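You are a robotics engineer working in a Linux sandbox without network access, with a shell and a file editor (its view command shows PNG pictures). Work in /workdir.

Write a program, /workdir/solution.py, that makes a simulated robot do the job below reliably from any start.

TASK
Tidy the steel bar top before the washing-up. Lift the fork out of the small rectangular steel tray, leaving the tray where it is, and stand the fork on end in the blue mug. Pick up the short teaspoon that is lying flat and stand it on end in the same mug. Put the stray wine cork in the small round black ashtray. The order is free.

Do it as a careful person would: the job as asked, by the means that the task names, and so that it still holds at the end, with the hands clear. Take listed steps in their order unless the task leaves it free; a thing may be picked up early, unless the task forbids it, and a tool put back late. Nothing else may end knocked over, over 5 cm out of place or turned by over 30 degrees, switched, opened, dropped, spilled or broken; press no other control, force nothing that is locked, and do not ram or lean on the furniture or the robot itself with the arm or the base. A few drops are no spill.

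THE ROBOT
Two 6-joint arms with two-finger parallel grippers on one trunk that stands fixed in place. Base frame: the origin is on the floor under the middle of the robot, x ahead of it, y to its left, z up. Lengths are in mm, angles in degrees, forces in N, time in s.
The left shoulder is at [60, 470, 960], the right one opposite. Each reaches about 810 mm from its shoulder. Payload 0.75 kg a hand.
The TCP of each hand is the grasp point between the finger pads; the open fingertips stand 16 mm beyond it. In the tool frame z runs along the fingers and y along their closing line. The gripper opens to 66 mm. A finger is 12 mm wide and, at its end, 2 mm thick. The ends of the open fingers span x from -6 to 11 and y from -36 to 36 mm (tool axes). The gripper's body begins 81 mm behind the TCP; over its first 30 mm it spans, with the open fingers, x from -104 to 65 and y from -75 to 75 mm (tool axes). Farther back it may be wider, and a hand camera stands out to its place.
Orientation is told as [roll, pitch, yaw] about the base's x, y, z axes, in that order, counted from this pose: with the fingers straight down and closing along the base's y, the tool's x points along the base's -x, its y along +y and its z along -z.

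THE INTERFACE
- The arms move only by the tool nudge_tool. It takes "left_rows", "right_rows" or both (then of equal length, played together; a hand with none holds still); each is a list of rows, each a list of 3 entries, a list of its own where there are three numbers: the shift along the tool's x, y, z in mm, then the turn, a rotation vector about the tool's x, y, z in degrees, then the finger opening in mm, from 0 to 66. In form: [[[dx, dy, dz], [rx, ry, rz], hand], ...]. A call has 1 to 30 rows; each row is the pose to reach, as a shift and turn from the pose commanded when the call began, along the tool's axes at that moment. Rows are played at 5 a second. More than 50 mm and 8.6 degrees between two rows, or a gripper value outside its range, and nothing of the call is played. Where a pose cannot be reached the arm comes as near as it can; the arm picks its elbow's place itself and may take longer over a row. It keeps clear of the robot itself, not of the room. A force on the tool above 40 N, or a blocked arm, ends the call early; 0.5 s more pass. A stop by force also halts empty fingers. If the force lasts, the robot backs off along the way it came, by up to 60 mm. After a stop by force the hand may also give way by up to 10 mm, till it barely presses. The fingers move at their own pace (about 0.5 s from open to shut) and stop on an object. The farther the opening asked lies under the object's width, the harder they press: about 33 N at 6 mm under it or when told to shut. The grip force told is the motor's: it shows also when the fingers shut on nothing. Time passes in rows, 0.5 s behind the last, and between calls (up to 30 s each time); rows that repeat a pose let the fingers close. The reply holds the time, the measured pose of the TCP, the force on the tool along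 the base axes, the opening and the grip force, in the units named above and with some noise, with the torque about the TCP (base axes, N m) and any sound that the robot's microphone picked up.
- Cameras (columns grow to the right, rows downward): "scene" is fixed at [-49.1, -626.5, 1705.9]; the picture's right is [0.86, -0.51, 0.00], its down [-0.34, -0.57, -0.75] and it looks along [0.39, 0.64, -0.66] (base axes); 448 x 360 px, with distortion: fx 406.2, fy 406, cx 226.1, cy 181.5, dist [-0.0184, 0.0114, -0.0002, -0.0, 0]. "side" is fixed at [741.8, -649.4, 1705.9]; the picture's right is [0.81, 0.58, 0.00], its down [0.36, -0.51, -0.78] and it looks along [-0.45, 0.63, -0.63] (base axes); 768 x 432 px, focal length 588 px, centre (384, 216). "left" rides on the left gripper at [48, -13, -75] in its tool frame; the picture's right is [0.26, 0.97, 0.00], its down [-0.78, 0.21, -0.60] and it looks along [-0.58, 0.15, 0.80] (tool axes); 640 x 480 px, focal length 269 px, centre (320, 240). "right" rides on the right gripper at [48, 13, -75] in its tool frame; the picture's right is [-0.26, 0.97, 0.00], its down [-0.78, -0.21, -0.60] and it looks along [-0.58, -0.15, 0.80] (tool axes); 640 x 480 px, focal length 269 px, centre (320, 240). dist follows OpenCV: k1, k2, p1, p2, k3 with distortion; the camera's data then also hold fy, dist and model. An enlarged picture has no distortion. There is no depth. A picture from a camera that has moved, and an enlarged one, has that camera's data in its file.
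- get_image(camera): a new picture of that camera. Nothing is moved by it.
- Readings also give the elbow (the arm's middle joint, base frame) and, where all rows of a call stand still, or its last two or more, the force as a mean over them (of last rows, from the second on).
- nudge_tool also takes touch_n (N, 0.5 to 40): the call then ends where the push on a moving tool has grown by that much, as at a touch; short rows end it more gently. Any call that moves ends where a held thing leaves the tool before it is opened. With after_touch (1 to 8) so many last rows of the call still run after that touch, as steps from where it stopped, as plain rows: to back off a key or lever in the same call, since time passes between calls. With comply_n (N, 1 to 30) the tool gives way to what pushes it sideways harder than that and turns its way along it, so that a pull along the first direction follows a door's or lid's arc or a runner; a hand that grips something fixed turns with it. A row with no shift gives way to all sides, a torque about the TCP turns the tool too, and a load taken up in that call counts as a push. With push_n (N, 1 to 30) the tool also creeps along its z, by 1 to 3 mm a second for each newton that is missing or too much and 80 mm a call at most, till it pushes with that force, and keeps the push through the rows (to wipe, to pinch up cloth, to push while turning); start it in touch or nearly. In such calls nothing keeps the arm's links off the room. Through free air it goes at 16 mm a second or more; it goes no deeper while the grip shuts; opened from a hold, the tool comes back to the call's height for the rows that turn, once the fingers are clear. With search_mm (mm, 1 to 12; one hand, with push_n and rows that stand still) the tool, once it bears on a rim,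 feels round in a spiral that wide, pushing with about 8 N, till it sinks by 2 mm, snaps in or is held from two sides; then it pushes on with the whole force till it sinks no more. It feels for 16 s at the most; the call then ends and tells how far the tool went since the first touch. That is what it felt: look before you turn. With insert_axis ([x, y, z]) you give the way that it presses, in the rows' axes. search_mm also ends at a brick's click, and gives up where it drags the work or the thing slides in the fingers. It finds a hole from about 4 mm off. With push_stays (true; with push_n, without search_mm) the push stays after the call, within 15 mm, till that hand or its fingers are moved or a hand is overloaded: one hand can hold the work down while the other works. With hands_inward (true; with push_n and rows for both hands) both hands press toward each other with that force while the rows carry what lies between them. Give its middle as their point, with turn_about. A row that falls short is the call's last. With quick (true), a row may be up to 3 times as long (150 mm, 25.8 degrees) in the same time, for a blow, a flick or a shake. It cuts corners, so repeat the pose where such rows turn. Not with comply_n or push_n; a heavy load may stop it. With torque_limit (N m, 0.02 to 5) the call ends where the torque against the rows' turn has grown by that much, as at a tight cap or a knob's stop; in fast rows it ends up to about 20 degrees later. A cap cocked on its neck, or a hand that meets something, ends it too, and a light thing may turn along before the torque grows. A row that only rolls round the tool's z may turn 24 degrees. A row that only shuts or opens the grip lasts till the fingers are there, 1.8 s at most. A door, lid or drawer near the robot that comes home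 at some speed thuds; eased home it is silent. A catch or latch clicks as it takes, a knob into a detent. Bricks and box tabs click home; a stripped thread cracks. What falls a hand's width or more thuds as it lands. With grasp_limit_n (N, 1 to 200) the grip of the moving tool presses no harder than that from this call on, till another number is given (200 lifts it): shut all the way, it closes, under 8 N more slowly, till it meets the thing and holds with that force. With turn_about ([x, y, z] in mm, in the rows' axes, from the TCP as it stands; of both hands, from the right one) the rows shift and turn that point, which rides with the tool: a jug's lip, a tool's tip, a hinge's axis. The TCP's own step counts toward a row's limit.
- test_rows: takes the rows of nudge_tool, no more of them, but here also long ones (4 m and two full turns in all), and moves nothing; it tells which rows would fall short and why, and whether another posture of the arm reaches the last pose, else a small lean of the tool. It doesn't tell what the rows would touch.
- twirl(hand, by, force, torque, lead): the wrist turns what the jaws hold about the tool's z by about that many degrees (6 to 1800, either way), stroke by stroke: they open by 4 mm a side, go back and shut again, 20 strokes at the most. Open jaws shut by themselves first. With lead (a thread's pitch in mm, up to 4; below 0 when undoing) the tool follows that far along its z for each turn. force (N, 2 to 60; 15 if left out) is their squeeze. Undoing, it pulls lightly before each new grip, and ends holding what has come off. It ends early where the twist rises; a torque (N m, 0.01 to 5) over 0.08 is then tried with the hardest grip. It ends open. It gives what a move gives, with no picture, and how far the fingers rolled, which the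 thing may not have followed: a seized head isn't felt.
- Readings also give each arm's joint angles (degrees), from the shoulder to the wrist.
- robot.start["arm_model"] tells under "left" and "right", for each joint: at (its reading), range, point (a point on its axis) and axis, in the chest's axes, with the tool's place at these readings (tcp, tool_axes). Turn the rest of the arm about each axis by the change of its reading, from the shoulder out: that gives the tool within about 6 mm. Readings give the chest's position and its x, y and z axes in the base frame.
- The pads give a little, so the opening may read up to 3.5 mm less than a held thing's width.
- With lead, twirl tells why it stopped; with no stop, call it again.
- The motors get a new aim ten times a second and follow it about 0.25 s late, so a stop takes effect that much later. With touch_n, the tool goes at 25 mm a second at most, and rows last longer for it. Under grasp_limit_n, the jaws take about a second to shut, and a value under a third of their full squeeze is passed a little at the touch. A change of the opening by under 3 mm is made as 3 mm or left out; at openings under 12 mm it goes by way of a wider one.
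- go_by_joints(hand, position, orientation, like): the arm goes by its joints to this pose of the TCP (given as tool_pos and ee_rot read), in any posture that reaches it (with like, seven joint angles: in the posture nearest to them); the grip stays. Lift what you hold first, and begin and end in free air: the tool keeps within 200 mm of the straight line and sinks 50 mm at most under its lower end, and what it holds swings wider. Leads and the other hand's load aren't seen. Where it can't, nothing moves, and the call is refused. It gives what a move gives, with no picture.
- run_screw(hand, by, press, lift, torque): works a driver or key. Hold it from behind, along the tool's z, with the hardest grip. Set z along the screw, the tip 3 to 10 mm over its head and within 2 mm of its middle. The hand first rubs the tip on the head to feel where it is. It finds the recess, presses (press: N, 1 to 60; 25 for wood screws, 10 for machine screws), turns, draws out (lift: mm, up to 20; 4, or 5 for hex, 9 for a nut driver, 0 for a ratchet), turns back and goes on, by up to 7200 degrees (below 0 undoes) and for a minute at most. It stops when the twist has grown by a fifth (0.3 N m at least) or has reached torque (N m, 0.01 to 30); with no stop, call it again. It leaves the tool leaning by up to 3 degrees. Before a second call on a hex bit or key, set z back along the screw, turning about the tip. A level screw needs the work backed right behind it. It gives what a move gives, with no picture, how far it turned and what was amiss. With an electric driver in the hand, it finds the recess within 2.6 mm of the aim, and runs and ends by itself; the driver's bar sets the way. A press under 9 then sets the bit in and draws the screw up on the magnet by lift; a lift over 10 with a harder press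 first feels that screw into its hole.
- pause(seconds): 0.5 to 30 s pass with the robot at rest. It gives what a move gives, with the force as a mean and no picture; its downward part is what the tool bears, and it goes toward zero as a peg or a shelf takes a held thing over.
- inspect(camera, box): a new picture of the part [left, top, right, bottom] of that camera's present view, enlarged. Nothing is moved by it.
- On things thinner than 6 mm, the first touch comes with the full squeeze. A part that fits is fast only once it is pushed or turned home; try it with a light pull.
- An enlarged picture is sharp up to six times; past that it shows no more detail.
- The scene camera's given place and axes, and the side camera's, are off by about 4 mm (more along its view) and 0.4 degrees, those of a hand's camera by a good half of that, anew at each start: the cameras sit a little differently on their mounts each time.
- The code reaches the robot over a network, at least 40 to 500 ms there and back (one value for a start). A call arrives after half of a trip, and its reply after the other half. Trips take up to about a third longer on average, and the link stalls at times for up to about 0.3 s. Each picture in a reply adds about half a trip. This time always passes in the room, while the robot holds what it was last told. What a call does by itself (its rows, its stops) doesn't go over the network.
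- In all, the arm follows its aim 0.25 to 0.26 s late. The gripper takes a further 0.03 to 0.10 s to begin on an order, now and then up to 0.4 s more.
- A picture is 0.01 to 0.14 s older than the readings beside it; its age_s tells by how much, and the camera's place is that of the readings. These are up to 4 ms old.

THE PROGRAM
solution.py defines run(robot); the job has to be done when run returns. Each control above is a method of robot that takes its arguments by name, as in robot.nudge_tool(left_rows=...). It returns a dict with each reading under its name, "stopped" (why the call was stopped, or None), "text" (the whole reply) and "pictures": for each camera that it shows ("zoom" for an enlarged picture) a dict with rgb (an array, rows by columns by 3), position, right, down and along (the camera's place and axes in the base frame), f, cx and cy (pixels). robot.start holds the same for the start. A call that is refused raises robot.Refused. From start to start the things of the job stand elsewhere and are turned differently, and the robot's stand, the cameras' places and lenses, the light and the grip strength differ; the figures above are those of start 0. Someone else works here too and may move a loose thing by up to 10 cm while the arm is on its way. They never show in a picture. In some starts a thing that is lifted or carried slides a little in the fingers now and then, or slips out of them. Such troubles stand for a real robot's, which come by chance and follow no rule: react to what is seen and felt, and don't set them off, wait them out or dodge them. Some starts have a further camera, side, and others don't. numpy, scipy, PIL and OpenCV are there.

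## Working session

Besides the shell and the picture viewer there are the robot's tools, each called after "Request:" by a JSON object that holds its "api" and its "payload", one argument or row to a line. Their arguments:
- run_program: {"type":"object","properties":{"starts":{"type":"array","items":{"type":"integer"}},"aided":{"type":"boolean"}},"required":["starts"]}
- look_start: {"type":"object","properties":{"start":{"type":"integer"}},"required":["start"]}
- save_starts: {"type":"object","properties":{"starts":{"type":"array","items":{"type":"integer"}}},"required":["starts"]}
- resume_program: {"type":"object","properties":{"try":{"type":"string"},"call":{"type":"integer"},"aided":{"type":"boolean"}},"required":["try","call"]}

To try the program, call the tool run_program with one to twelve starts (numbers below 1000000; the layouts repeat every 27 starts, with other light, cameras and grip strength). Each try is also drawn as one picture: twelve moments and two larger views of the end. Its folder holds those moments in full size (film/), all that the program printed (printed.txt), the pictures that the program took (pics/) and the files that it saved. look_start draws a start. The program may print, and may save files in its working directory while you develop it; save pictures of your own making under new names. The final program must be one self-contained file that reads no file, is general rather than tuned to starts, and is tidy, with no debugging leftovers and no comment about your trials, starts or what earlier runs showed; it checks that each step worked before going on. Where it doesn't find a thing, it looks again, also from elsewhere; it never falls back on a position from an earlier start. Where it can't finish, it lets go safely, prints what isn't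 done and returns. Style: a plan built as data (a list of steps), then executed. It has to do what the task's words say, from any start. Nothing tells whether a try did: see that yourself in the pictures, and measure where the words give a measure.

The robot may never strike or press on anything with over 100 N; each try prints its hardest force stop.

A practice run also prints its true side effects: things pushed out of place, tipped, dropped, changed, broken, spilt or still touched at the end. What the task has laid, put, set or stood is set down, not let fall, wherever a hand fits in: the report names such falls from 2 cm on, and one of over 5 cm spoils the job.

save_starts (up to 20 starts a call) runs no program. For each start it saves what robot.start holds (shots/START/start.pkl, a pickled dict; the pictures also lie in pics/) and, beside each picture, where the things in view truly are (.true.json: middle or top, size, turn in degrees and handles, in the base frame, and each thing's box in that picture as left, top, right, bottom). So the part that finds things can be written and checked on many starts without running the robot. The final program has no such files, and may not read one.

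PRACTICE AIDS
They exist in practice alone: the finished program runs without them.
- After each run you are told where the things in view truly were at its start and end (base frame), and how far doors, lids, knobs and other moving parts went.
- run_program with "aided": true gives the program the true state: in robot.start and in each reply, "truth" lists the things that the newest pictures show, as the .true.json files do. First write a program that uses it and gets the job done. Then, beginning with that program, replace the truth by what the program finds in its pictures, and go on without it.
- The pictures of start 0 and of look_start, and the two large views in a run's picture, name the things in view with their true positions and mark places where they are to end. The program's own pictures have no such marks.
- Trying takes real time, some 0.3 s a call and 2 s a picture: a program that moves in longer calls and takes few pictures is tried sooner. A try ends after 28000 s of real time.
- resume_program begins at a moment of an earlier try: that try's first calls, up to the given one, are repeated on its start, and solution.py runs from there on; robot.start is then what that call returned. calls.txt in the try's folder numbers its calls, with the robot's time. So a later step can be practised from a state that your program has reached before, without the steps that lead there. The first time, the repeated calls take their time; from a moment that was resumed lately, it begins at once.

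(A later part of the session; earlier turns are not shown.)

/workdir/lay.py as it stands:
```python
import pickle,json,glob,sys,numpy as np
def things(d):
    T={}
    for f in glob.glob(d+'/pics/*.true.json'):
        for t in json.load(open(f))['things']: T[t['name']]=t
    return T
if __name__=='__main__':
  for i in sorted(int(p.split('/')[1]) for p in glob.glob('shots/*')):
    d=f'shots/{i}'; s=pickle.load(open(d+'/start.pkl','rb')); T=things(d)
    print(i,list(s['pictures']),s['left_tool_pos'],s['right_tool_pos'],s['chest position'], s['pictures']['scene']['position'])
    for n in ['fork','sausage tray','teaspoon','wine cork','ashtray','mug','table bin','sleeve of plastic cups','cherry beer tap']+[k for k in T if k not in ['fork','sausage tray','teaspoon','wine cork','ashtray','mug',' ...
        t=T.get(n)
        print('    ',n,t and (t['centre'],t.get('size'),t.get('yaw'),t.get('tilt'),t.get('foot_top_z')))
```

View /workdir/v/a.png

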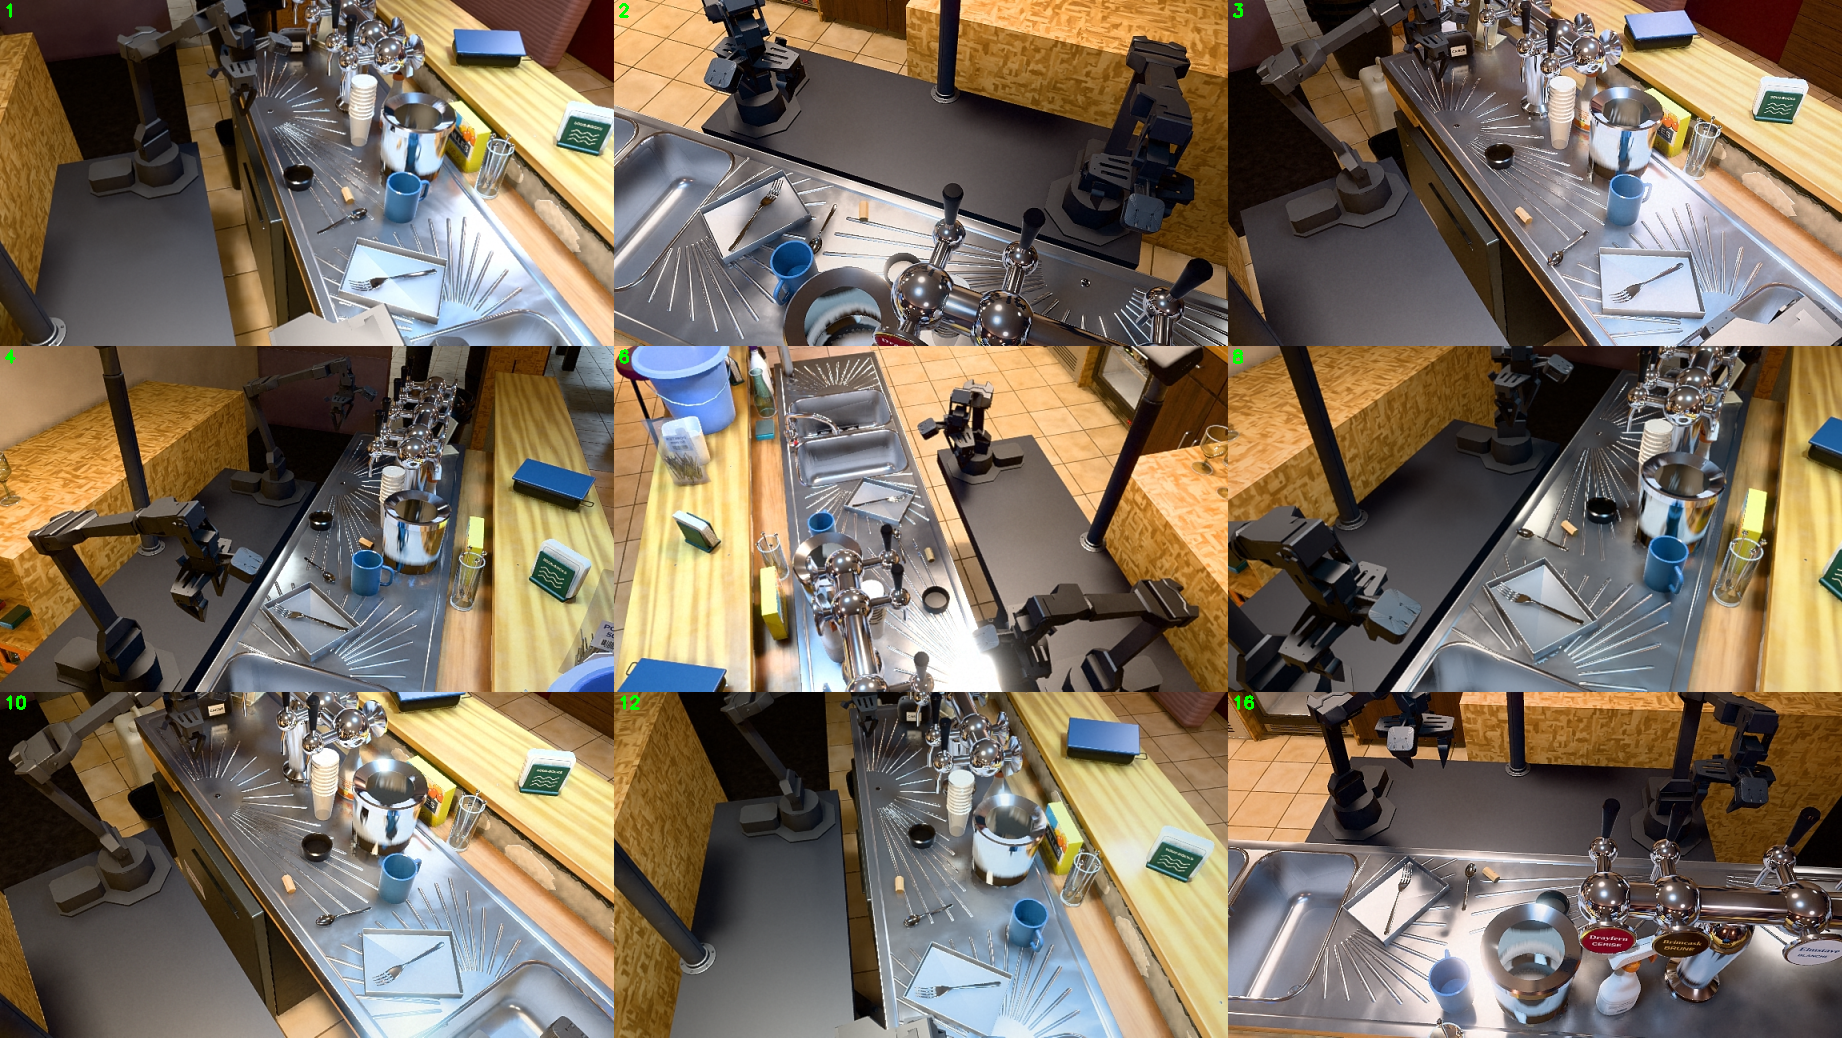

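View /workdir/v/b.png

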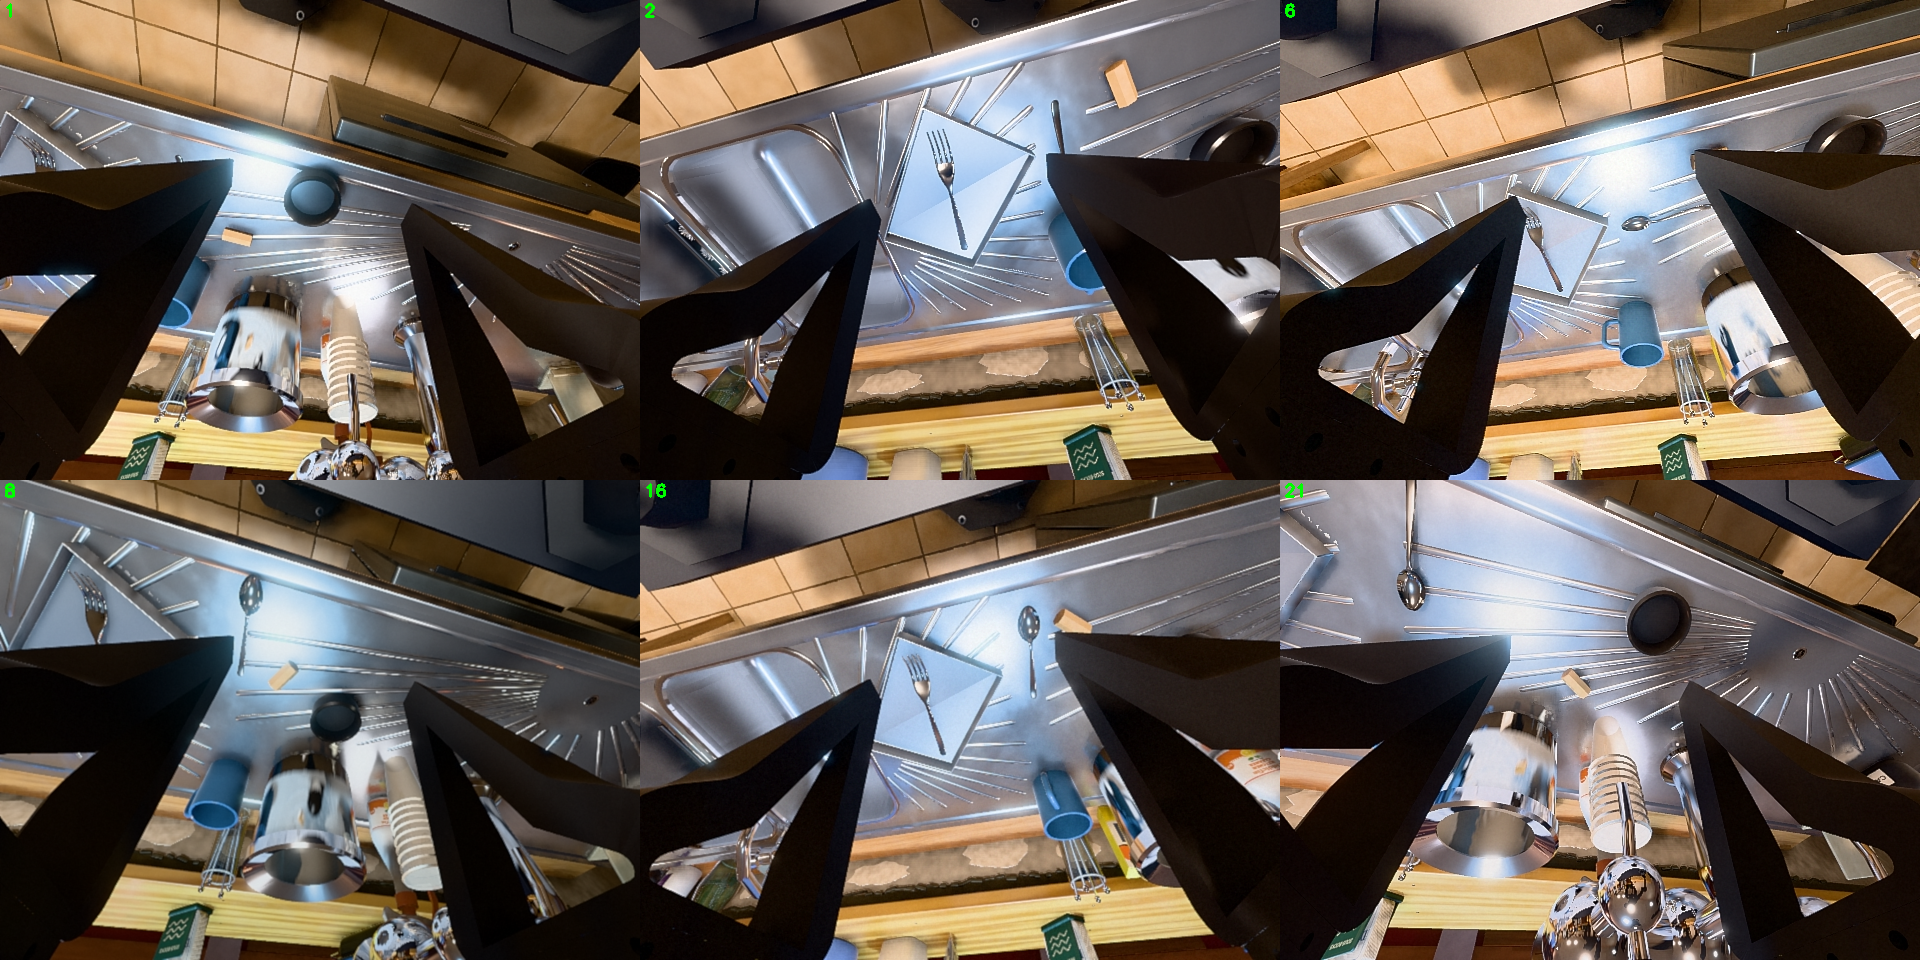

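```bash
cd /workdir; cat > solution.py <<'E'
import numpy as np, time, pickle
def run(robot):
    print([m for m in dir(robot) if not m.startswith('_')])
    print(robot.start.keys())
    t=time.time()
    r=robot.nudge_tool(right_rows=[[[0,20*k,0],[0,0,0],66] for k in range(1,11)])
    print(r['text'], list(r), list(r['pictures']), time.time()-t); t=time.time()
    r=robot.pause(seconds=1)
    print(r['text'], list(r), list(r['pictures']), time.time()-t); t=time.time()
    r=robot.get_image(camera='right')
    print(r['text'], list(r), list(r['pictures']), time.time()-t); t=time.time()
    r=robot.inspect(camera='scene',box=[200,150,350,290])
    print(r['text'], list(r), {k:{a:(b.shape if a=='rgb' else b) for a,b in p.items()} for k,p in r['pictures'].items()}, time.time()-t); t=time.time()
    r=robot.test_rows(right_rows=[[[-600,0,0],[0,0,0],66]])
    print(r, time.time()-t); t=time.time()
    r=robot.nudge_tool(right_rows=[[[-10*k,0,0],[0,-3*k,0],12] for k in range(1,11)])
    print(r['text'], list(r['pictures']), time.time()-t); t=time.time()
    r=robot.get_image(camera='right')
    r=robot.inspect(camera='right',box=[200,100,440,280])
    print(r['text'], list(r), {k:{a:(b.shape if a=='rgb' else b) for a,b in p.items()} for k,p in r['pictures'].items()}, time.time()-t); t=time.time()
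    r=robot.go_by_joints(hand='right',position=[400,-250,1150],orientation=[0,-60,30])
    print(r['text'], list(r['pictures']), time.time()-t); t=time.time()
    r=robot.get_image(camera='side')
    r=robot.get_image(camera='right')
    print(r.get('truth'))
E
```

```text
(no output)
```

Request:
{"api": "run_program", "payload": {
  "starts": [0],
  "aided": true
}}

```text
start 0: the program ran to its end; ended at 12 s after 11 calls; force stops 0; side effects: none; picture: runs/003_start0/film.png
truly, at the start (base frame, mm): fork middle [420.0, -180.0, 935.0], turned 178.0 degrees; mug middle [621.0, -10.0, 968.0], turned 84.0 degrees; teaspoon middle [367.0, 0.0, 927.0], turned 172.0 degrees; wine cork middle [310.0, 82.0, 931.0], turned 46.0 degrees; ashtray middle [342.0, 320.0, 934.0], turned 47.0 degrees; cherry beer tap middle [470.0, 275.0, 1275.0], turned to -0.0 degrees (shut 0.0, open 50.0); dark beer tap middle [470.0, 385.0, 1275.0], turned to 0.0 degrees (shut 0.0, open 50.0); sink spout middle [602.0, -552.0, 1035.0], turned to -26.0 degrees (shut -42.0, open 42.0); sleeve of plastic cups middle [525.0, 300.0, 1020.0], turned 0.0 degrees; sausage tray middle [420.0, -180.0, 932.0], turned 145.0 degrees; table bin middle [615.0, 155.0, 1005.0], turned 0.0 degrees; hot tap middle [679.0, -531.0, 967.0], turned to 0.0 degrees (shut 0.0, open 180.0)
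truly, at the end (base frame, mm): fork middle [420.0, -180.0, 935.0], turned 178.0 degrees; mug middle [621.0, -10.0, 968.0], turned 84.0 degrees; teaspoon middle [367.0, 0.0, 927.0], turned 172.0 degrees; wine cork middle [310.0, 82.0, 931.0], turned 46.0 degrees; ashtray middle [342.0, 320.0, 934.0], turned 47.0 degrees; sausage tray middle [420.0, -180.0, 932.0], turned 145.0 degrees; cherry beer tap middle [470.0, 275.0, 1275.0], turned to -0.0 degrees (shut 0.0, open 50.0); dark beer tap middle [470.0, 385.0, 1275.0], turned to 0.0 degrees (shut 0.0, open 50.0); sleeve of plastic cups middle [525.0, 300.0, 1020.0], turned 0.0 degrees; sink spout middle [602.0, -552.0, 1035.0], turned to -26.0 degrees (shut -42.0, open 42.0); table bin middle [615.0, 155.0, 1005.0], turned 0.0 degrees; spray bottle trigger middle [625.0, 363.0, 1113.0], turned to -0.0 degrees (shut 0.0, open 20.0)
truly, parts that move: cherry beer tap turns from 0 (shut) to 50 (open) degrees: -0 at the start, -0 to -0 on the way, -0 at the end; dark beer tap turns from 0 (shut) to 50 (open) degrees: 0 at the start, 0 to 0 on the way, 0 at the end; sink spout turns from -42 (shut) to 42 (open) degrees: -26 at the start, -26 to -26 on the way, -26 at the end; hot tap turns from 0 (shut) to 180 (open) degrees: 0 at the start, 0 to 0 on the way, 0 at the end; spray bottle trigger turns from 0 (shut) to 20 (open) degrees: -0 at the start, -0 to -0 on the way, -0 at the end
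: [125.1, 360.0, 1238.0]
right_tool_pos: [403.1, -247.0, 1139.0]
right_ee_rot: [-0.2, -58.0, 30.2]
right_contact_force: [8.8, 9.1, 6.0]
right_torque: [-0.26, 0.23, -0.05]
right_finger_gap: 12.5
right_grasp_force: 0.0
right_joint angles: [35.2, -22.5, 0.0, 115.3, -9.0, 29.5, 10.4]
right_elbow: [10.9, -503.9, 1260.0]
chest position: [-0.2, -0.0, 960.1]
chest axes: [[1.0, 0.0, 0.0], [0.0, 1.0, 0.0], [0.0, 0.0, 1.0]] [] 1.8555662631988525
[{'name': 'fork', 'centre': [420.0, -180.0, 935.0], 'size': [195.0, 25.0, 22.0], 'yaw': 178.0, 'tilt': 0, 'foot_top_z': [924.0, 946.0], 'handles': [[447.0, -181.0, 931.0]]}, {'name': 'mug', 'centre': [621.0, -10.0, 968.0], 'size': [114.0, 78.0, 95.0], 'yaw': 84.0, 'tilt': 0, 'foot_top_z': [920.0, 1015.0]}, {'name': 'teaspoon', 'centre': [367.0, 0.0, 927.0], 'size': [140.0, 29.0, 14.0], 'yaw': 172.0, 'tilt': 0, 'foot_top_z': [920.0, 934.0], 'handles': [[386.0, -3.0, 927.0]]}, {'name': 'wine cork', 'centre': [310.0, 82.0, 931.0], 'size': [44.0, 22.0, 22.0], 'yaw': 46.0, 'tilt': 0, 'foot_top_z': [920.0, 942.0]}, {'name': 'ashtray', 'centre': [342.0, 320.0, 934.0], 'size': [80.0, 77.0, 28.0], 'yaw': 47.0, 'tilt': 0, 'foot_top_z': [920.0, 948.0]}, {'name': 'sausage tray', 'centre': [420.0, -180.0, 932.0], 'size': [200.0, 150.0, 25.0], 'yaw': 145.0, 'tilt': 0, 'foot_top_z': [920.0, 945.0]}, {'name': 'cherry beer tap', 'centre': [470.0, 275.0, 1275.0], 'handles': [[470.0, 275.0, 1285.0]], 'moves': 'turns', 'axis': [0.0, -1.0, 0.0], 'pivot': [470.0, 275.0, 1207.0], 'now': -0.0, 'shut_open': [0.0, 50.0]}, {'name': 'dark beer tap', 'centre': [470.0, 385.0, 1275.0], 'handles': [[470.0, 385.0, 1285.0]], 'moves': 'turns', 'axis': [0.0, -1.0, 0.0], 'pivot': [470.0, 385.0, 1207.0], 'now': 0.0, 'shut_open': [0.0, 50.0]}, {'name': 'sleeve of plastic cups',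 'centre': [525.0, 300.0, 1020.0], 'size': [66.0, 66.0, 200.0], 'yaw': 0.0, 'tilt': 0, 'foot_top_z': [920.0, 1120.0]}, {'name': 'sink spout', 'centre': [602.0, -552.0, 1035.0], 'handles': [[597.0, -550.0, 1054.0]], 'moves': 'turns', 'axis': [0.0, 0.0, 1.0], 'pivot': [687.0, -594.0, 920.0], 'now': -26.0, 'shut_open': [-42.0, 42.0]}, {'name': 'table bin', 'centre': [615.0, 155.0, 1005.0], 'size': [172.0, 168.0, 170.0], 'yaw': 0.0, 'tilt': 0, 'foot_top_z': [920.0, 1090.0]}, {'name': 'spray bottle trigger', 'centre': [625.0, 363.0, 1113.0], 'handles': [[622.0, 370.0, 1108.0]], 'moves': 'turns', 'axis': [-0.94, -0.34, 0.0], 'pivot': [626.0, 359.0, 1136.0], 'now': -0.0, 'shut_open': [0.0, 20.0]}]
```

```bash
cd /workdir; ls -R runs/003_start0 | head -40; cat runs/003_start0/calls.txt | cut -c1-200; grep -v '^left\|^chest p' runs/003_start0/printed.txt | cut -c1-900 | head -70
```

```text
runs/003_start0:
calls.txt
film
film.png
pics
printed.txt
solution.py

runs/003_start0/film:
00_0s.png
01_0s.png
02_5s.png
03_5s.png
04_5s.png
05_5s.png
06_11s.png
07_11s.png
08_11s.png
09_11s.png
10_12s.png
11_12s.png

runs/003_start0/pics:
000_left.json
000_left.png
000_right.json
000_right.png
000_scene.json
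000_scene.png
000_side.json
000_side.png
003_right.json
003_right.png
004_zoom.json
004_zoom.png
008_right.json
008_right.png
009_zoom.json
009_zoom.png
012_side.json
1 2.7 s nudge_tool
2 4.5 s pause
3 4.8 s get_image
4 5.3 s inspect
5 5.8 s test_rows
6 8.5 s nudge_tool
7 8.8 s get_image
8 9.3 s inspect
9 11.4 s go_by_joints
10 11.7 s get_image
11 12.2 s get_image
['Refused', 'start']
dict_keys(['stopped', 'text', 't', 'left_tool_pos', 'left_ee_rot', 'left_contact_force', 'left_torque', 'left_finger_gap', 'left_grasp_force', 'left_joint angles', 'left_elbow', 'right_tool_pos', 'right_ee_rot', 'right_contact_force', 'right_torque', 'right_finger_gap', 'right_grasp_force', 'right_joint angles', 'right_elbow', 'chest position', 'chest axes', 'truth', 'pictures', 'arm_model'])
t: 2.7
right_tool_pos: [300.0, -274.8, 1157.2]
right_ee_rot: [-0.6, 0.3, -0.1]
right_contact_force: [-8.4, -8.0, -9.2]
right_torque: [-0.3, 0.22, -0.03]
right_finger_gap: 65.9
right_grasp_force: 0.0
right_joint angles: [39.3, -6.3, 0.0, 78.4, -0.3, 108.6, 39.3]
right_elbow: [79.9, -453.2, 1265.0]
right joints allow a turn about the tool's z of: [130.0, -210.0]
chest axes: [[1.0, 0.0, 0.0], [0.0, 1.0, 0.0], [0.0, 0.0, 1.0]] ['stopped', 'text', 't', 'left_tool_pos', 'left_ee_rot', 'left_contact_force', 'left_torque', 'left_finger_gap', 'left_grasp_force', 'left_joint angles', 'left_elbow', 'right_tool_pos', 'right_ee_rot', 'right_contact_force', 'right_torque', 'right_finger_gap', 'right_grasp_force', 'right_joint angles', 'right_elbow', "right joints allow a turn about the tool's z of", 'chest position', 'chest axes', 'truth', 'pictures'] [] 3.264941930770874
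t: 4.5
right_tool_pos: [300.1, -272.9, 1157.7]
right_ee_rot: [-0.5, 0.2, -0.1]
right_contact_force: [-8.1, -7.1, -9.9]
right_mean force: [-8.6, -8.4, -9.82]
right_torque: [-0.19, 0.14, 0.0]
right_finger_gap: 65.9
right_grasp_force: 0.0
right_joint angles: [39.5, -6.1, 0.0, 78.1, -0.3, 108.6, 39.4]
right_elbow: [80.9, -452.9, 1265.0]
chest axes: [[1.0, 0.0, 0.0], [0.0, 1.0, 0.0], [0.0, 0.0, 1.0]] ['stopped', 'text', 't', 'left_tool_pos', 'left_ee_rot', 'left_contact_force', 'left_mean force', 'left_torque', 'left_finger_gap', 'left_grasp_force', 'left_joint angles', 'left_elbow', 'right_tool_pos', 'right_ee_rot', 'right_contact_force', 'right_mean force', 'right_torque', 'right_finger_gap', 'right_grasp_force', 'right_joint angles', 'right_elbow', 'chest position', 'chest axes', 'truth', 'pictures'] [] 1.6955146789550781
taken ['stopped', 'text', 'taken', 'truth', 'pictures'] ['right'] 1.317322015762329
2.55 times; it has an f, cx and cy of its own ['stopped', 'text', '2.55 times; it has an f, cx and cy of its own', 'truth', 'pictures'] {'zoom': {'position': array([ -49.1, -626.5, 1705.9]), 'right': array([ 0.858 , -0.5136,  0.    ]), 'down': array([-0.3392, -0.5667, -0.7508]), 'along': array([ 0.3857,  0.6442, -0.6605]), 'f': 1036.9, 'cx': 98.7, 'cy': 80.5, 'age_s': 0.091, 'rgb': (358, 448, 3)}} 1.297616958618164
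{'stopped': None, 'text': 'right hand would fall short: row 1 (row 1: joint 5 at its end (1 is at the shoulder); short by 434.0 mm and 0.0 degrees; no clear posture reaches the last pose from here)', 'right hand would fall short': 'row 1 (row 1: joint 5 at its end (1 is at the shoulder); short by 434.0 mm and 0.0 degrees; no clear posture reaches the last pose from here)', 'truth': [{'name': 'fork', 'centre': [420.0, -180.0, 935.0], 'size': [195.0, 25.0, 22.0], 'yaw': 178.0, 'tilt': 0, 'foot_top_z': [924.0, 946.0], 'handles': [[447.0, -181.0, 931.0]]}, {'name': 'mug', 'centre': [621.0, -10.0, 968.0], 'size': [114.0, 78.0, 95.0], 'yaw': 84.0, 'tilt': 0, 'foot_top_z': [920.0, 1015.0]}, {'name': 'teaspoon', 'centre': [367.0, 0.0, 927.0], 'size': [140.0, 29.0, 14.0], 'yaw': 172.0, 'tilt': 0, 'foot_top_z': [920.0, 934.0], 'handles': [[386.0, -3.0, 927.0]]}, {'name': 'wine cork', 'centre': [31
t: 8.5
right_tool_pos: [401.9, -266.3, 1153.2]
right_ee_rot: [-1.0, -28.7, 0.8]
right_contact_force: [7.2, 8.8, 9.1]
right_torque: [-0.12, 0.33, -0.07]
right_finger_gap: 12.5
right_grasp_force: 0.1
right_joint angles: [39.9, -6.1, 0.0, 83.8, -18.7, 80.4, 38.8]
right_elbow: [81.0, -451.9, 1265.3]
right joints allow a turn about the tool's z of: [130.0, -210.0]
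chest axes: [[1.0, 0.0, 0.0], [0.0, 1.0, 0.0], [0.0, 0.0, 1.0]] [] 2.661804437637329
2.67 times; it has an f, cx and cy of its own ['stopped', 'text', '2.67 times; it has an f, cx and cy of its own', 'truth', 'pictures'] {'zoom': {'position': array([ 323.9, -253.8, 1196.7]), 'right': array([0.2198, 0.9697, 0.1072]), 'down': array([ 0.3952, -0.189 ,  0.8989]), 'along': array([ 0.8919, -0.1551, -0.4248]), 'f': 717.8, 'cx': 320.0, 'cy': 373.3, 'age_s': 0.035, 'rgb': (480, 640, 3)}} 2.583524703979492
t: 11.4
right_tool_pos: [403.1, -247.0, 1139.0]
right_ee_rot: [-0.2, -58.0, 30.2]
right_contact_force: [8.8, 9.1, 6.0]
right_torque: [-0.26, 0.23, -0.05]
right_finger_gap: 12.5
right_grasp_force: 0.0
right_joint angles: [35.2, -22.5, 0.0, 115.3, -9.0, 29.5, 10.4]
right_elbow: [10.9, -503.9, 1260.0]
chest axes: [[1.0, 0.0, 0.0], [0.0, 1.0, 0.0], [0.0, 0.0, 1.0]] [] 1.8555662631988525
[{'name': 'fork', 'centre': [420.0, -180.0, 935.0], 'size': [195.0, 25.0, 22.0], 'yaw': 178.0, 'tilt': 0, 'foot_top_z': [924.0, 946.0], 'handles': [[447.0, -181.0, 931.0]]}, {'name': 'mug', 'centre': [621.0, -10.0, 968.0], 'size': [114.0, 78.0, 95.0], 'yaw': 84.0, 'tilt': 0, 'foot_top_z': [920.0, 1015.0]}, {'name': 'teaspoon', 'centre': [367.0, 0.0, 927.0], 'size': [140.0, 29.0, 14.0], 'yaw': 172.0, 'tilt': 0, 'foot_top_z': [920.0, 934.0], 'handles': [[386.0, -3.0, 927.0]]}, {'name': 'wine cork', 'centre': [310.0, 82.0, 931.0], 'size': [44.0, 22.0, 22.0], 'yaw': 46.0, 'tilt': 0, 'foot_top_z': [920.0, 942.0]}, {'name': 'ashtray', 'centre': [342.0, 320.0, 934.0], 'size': [80.0, 77.0, 28.0], 'yaw': 47.0, 'tilt': 0, 'foot_top_z': [920.0, 948.0]}, {'name': 'sausage tray', 'centre': [420.0, -180.0, 932.0], 'size': [200.0, 150.0, 25.0], 'yaw': 145.0, 'tilt': 0, 'foot_top_z': [920.0, 945.0]}, {'
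```

View /workdir/runs/003_start0/film.png

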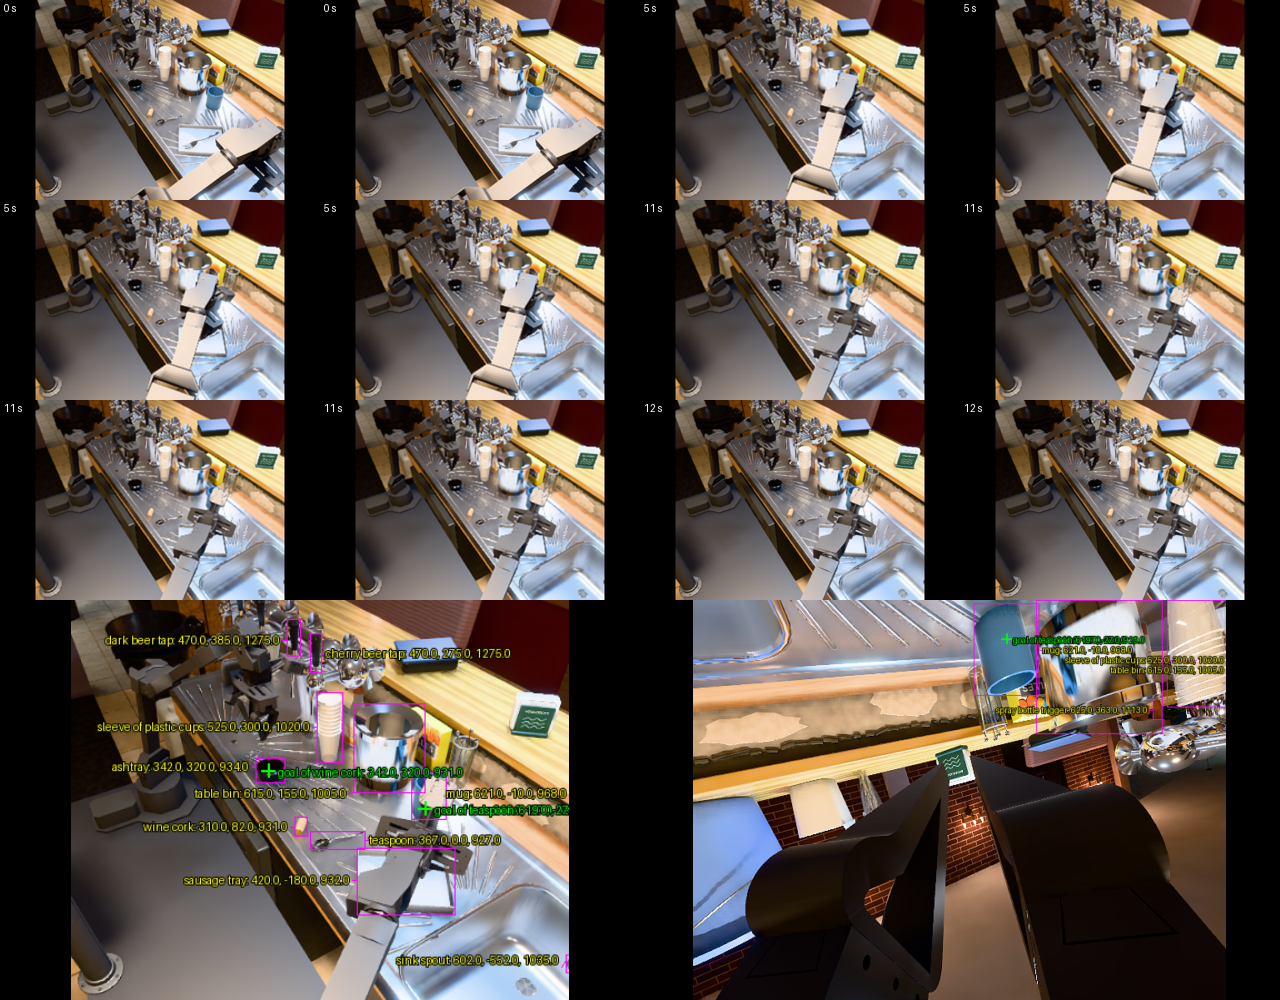

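```bash
cd /workdir; cat > geo.py <<'E'
import numpy as np, cv2, pickle, json, glob
from lay import things
def project(cam,P):
    P=np.asarray(P,float); d=P-cam['position']
    z=d@cam['along']; x=d@cam['right']/z; y=d@cam['down']/z
    if 'dist' in cam:
        k1,k2,p1,p2,k3=cam['dist']; r2=x*x+y*y; g=1+k1*r2+k2*r2**2+k3*r2**3
        x,y=x*g+2*p1*x*y+p2*(r2+2*x*x), y*g+p1*(r2+2*y*y)+2*p2*x*y
    return np.stack([cam['cx']+cam['f']*x,cam['cy']+cam.get('fy',cam['f'])*y],-1),z
def ortho(cam,x0,x1,y0,y1,s=1.,z=920):
    X,Y=np.meshgrid(np.arange(x1,x0,-s),np.arange(y1,y0,-s),indexing='ij')
    uv,d=project(cam,np.stack([X,Y,X*0+z],-1)); uv[d<1]=-99
    uv=uv.astype(np.float32)-0.5
    return cv2.remap(cam['rgb'],uv[...,0],uv[...,1],cv2.INTER_CUBIC)
def start(i):
    s=pickle.load(open(f'shots/{i}/start.pkl','rb')); return s,things(f'shots/{i}')
E
python3 -c "
from geo import *
O=[]
for i in range(27):
    s,T=start(i); F=T['fork']['centre']
    for c in ['scene','side']:
        O.append(ortho(s['pictures'][c],F[0]-250,F[0]+450,F[1]-600,F[1]+1100))
O=np.array(O); ok=O.sum(-1)>0
M=np.zeros(O.shape[1:],np.uint8)
for r in range(0,700,50):
    A=O[:,r:r+50].astype(np.float32); A[~ok[:,r:r+50]]=np.nan
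    M[r:r+50]=np.nan_to_num(np.nanmedian(A,0))
cv2.imwrite('v/a.png',M[...,::-1])
"
```

```text
(no output)
```

View /workdir/v/a.png

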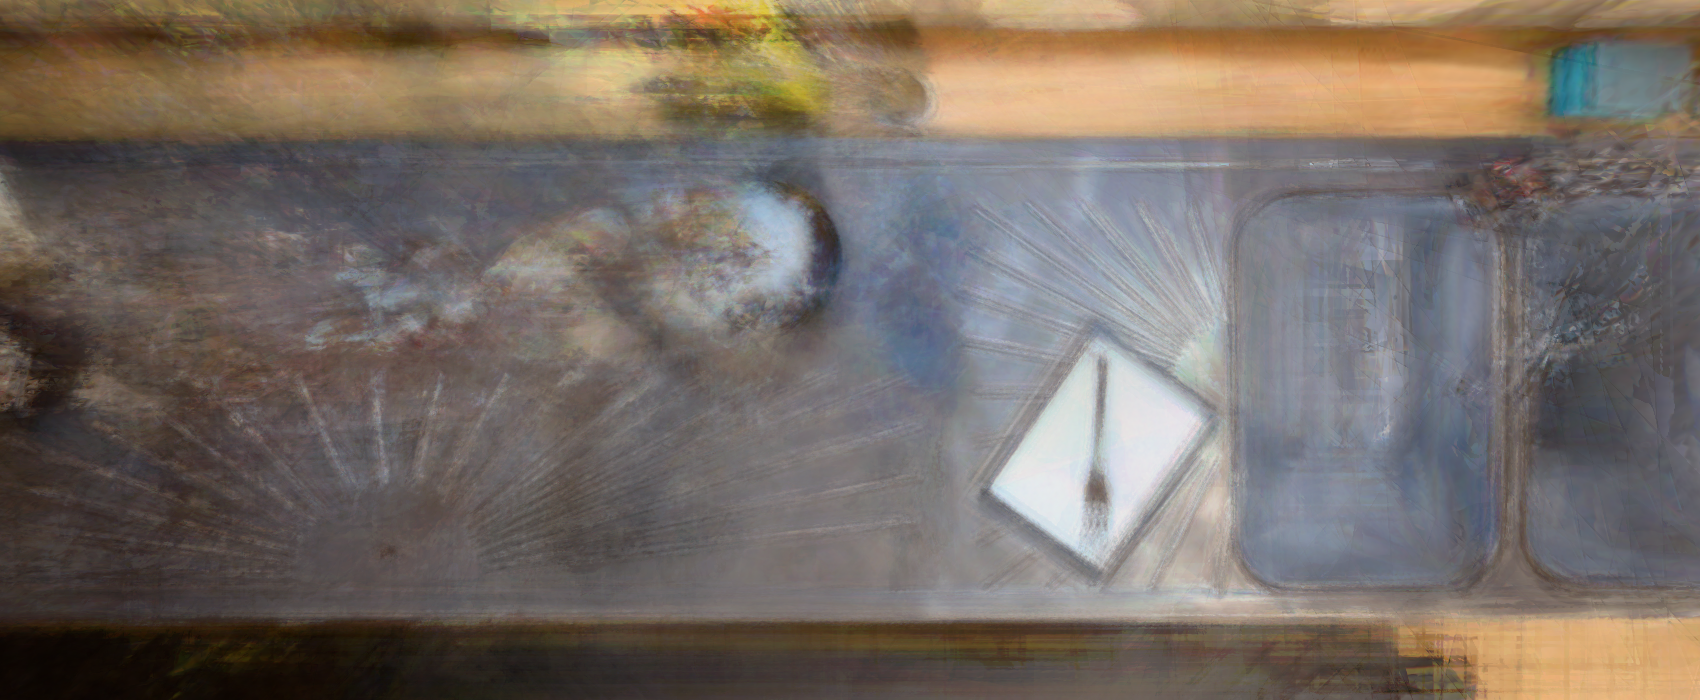

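```bash
cd /workdir; cat > kin.py <<'E'
import numpy as np, pickle
from scipy.spatial.transform import Rotation as Rot
R0=np.diag([-1.,1,-1])
C=np.array([[0,0,1.],[0,1,0],[-1,0,0]])
def rpy2R(a): return Rot.from_euler('xyz',a,degrees=True).as_matrix()@R0
def R2rpy(R): return Rot.from_matrix(R@R0).as_euler('xyz',degrees=True)
def rx(a): c,s=np.cos(a),np.sin(a); return np.array([[1,0,0],[0,c,-s],[0,s,c]])
def ry(a): c,s=np.cos(a),np.sin(a); return np.array([[c,0,s],[0,1,0],[-s,0,c]])
def rz(a): c,s=np.cos(a),np.sin(a); return np.array([[c,-s,0],[s,c,0],[0,0,1]])
L1=np.hypot(59.55,300); A1=np.arctan2(59.55,300); L2=300.; L3=199.75
def shoulder(h): return np.array([60,470. if h=='left' else -470,960])
def own(h,q):
    s=-1 if h=='left' else 1
    return np.radians([s*q[0],q[1],q[3],s*q[4],q[5],s*q[6]])
def told(h,q):
    s=-1 if h=='left' else 1; q=np.degrees(q)
    return [s*q[0],q[1],0,q[2],s*q[3],q[4],s*q[5]]
def fk(h,q):
    B=rz(q[0]); e=shoulder(h)+B@ry(q[1]+A1)@[0,0,L1]
    F=B@ry(q[1]+q[2]-np.pi/2); w=e+F[:,0]*L2
    R=F@rx(q[3])@ry(q[4])@rx(q[5])@C
    return w+R[:,2]*L3,R
def ik(h,p,R):
    w=p-R[:,2]*L3-shoulder(h); th=np.arctan2(w[1],w[0]); r=np.hypot(w[0],w[1]); d=np.hypot(r,w[2])
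    if d>L1+L2-1: return []
    b=np.arccos((d*d-L1*L1-L2*L2)/(2*L1*L2)); a=np.arctan2(r,w[2])-np.arctan2(L2*np.sin(b),L1+L2*np.cos(b))
    q1=a-A1; q2=b+A1
    M=(rz(th)@ry(q1+q2-np.pi/2)).T@R@C.T
    out=[]
    for s in (1,-1):
        q4=s*np.arccos(np.clip(M[0,0],-1,1)); q3=np.arctan2(s*M[1,0],-s*M[2,0]); q5=np.arctan2(s*M[0,1],s*M[0,2])
        q=np.array([th,q1,q2,q3,q4,q5]); g=np.degrees(q)
        if -104<g[1]<70 and g[2]<178 and abs(g[3])<175 and -105<g[4]<126 and abs(g[5])<175: out.append(q)
    return sorted(out,key=lambda q:abs(q[3]))
def aim(az,tilt,roll):
    return rz(np.radians(az))@ry(-np.radians(tilt))@R0@rz(np.radians(roll))
E
cat > exp1.py <<'E'
def run(robot):
    T={t['name']:t for t in robot.start['truth']}
    F=np.array(T['fork']['centre']); F[2]=0
    log=[]
    def go(h,p,R,pic=True):
        qs=ik(h,np.array(p,float),R)
        if not qs: print('no ik',h,p); return
        try: r=robot.go_by_joints(hand=h,position=[float(x) for x in p],orientation=R2rpy(R).tolist(),like=[float(x) for x in told(h,qs[0])])
        except robot.Refused as e: print('refused',h,p,e); return
        if pic:
            r=robot.pause(seconds=0.5)
            im=robot.get_image(camera=h)['pictures'][h]
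            r.pop('truth'); log.append(dict(hand=h,p=p,R=R,q=qs[0],r=r,cam=im,F=F))
            print(h,np.round(p),np.round(np.array(r[h+'_tool_pos'])-p,1),np.round(told(h,qs[0])),r[h+'_joint angles'],r['stopped'])
    go('left',[280,470,1180],aim(0,0,0),False)
    for d,a in [((-30,-80,1180),(30,0,0)),((0,0,1130),(30,0,30)),((0,150,1160),(45,15,45)),((20,150,1060),(45,25,45)),((30,0,1050),(30,20,0)),((30,0,1050),(30,20,90)),((30,0,1050),(30,20,150)),((30,30,1080),(30,45,170)),((90,100,1130),(40,70,170)),((90,100,1130),(40,45,100)),((60,60,1130),(40,45,0)),((0,0,1130),(30,20,-80)),((0,0,1130),(30,20,-160)),((0,0,1130),(30,0,30))]:
        go('right',F+d,aim(*a))
    go('right',[300,-470,1180],aim(0,0,0),False)
    for d,a in [((-150,650,1170),(-10,0,-10)),((-140,450,1170),(-45,0,-45)),((-110,300,1160),(-45,10,-45)),((-80,300,1060),(-45,25,-45)),((-80,300,1060),(-45,25,0)),((-80,300,1060),(-45,25,90)),((-60,220,1080),(-45,30,160)),((0,150,1130),(-45,60,170)),((-60,220,1080),(-45,30,20)),((-60,220,1080),(-45,30,-100)),((-110,300,1160),(-45,10,-45))]:
        go('left',F+d,aim(*a))
    pickle.dump(log,open('log.pkl','wb'))
E
cat kin.py exp1.py > solution.py; python3 -c "
from kin import *
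for i in (0,2):
  s=pickle.load(open(f'shots/{i}/start.pkl','rb'))
  for h in ('left','right'):
    q=own(h,s['arm_model'][h]['at']); p,R=fk(h,q); print(p,s[h+'_tool_pos'],R2rpy(R),s[h+'_ee_rot'],np.round(told(h,ik(h,p,R)[0]),2),s['arm_model'][h]['at'])
p,R=fk('right',own('right',[35.2, -22.5, 0.0, 115.3, -9.0, 29.5, 10.4])); print(p,R2rpy(R))
"
```

```text
[ 251.35336687  145.61840068 1202.21172347] [251.6, 145.6, 1202.1] [ 0.59370546  0.29261117 -0.04538464] [0.6, 0.2, 0.0] [ 5.9490e+01  1.3460e+01  0.0000e+00  4.3390e+01 -6.0000e-02  1.2381e+02
  5.9410e+01] [59.49, 13.46, 0.0, 43.39, -0.06, 123.81, 59.41]
[ 300.20902875 -470.17995465 1158.53182505] [300.2, -470.1, 1158.5] [-0.0757774   0.38999605  0.0040334 ] [-0.1, 0.3, 0.0] [ 2.0000e-02 -1.9280e+01  0.0000e+00  9.0730e+01 -8.0000e-02  1.0894e+02
 -1.0000e-02] [0.02, -19.28, 0.0, 90.73, -0.08, 108.94, -0.01]
[ 300.23907619  470.06876854 1158.23427195] [300.2, 470.2, 1158.2] [-0.02902455  0.40995746 -0.04971981] [0.0, 0.4, 0.0] [-4.000e-02 -1.928e+01  0.000e+00  9.079e+01  3.000e-02  1.089e+02
 -8.000e-02] [-0.04, -19.28, 0.0, 90.79, 0.03, 108.9, -0.08]
[ 300.95767356 -187.28225811 1202.11970695] [300.8, -187.3, 1201.9] [-0.45988118  0.29301629  0.0703209 ] [-0.5, 0.2, 0.0] [ 4.9600e+01  1.1850e+01  0.0000e+00  4.5810e+01 -9.0000e-02  1.2288e+02
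  4.9480e+01] [49.6, 11.85, 0.0, 45.81, -0.09, 122.88, 49.48]
[ 402.88093084 -246.95448595 1139.77039425] [ -0.32827366 -58.10895038  30.38124238]
```

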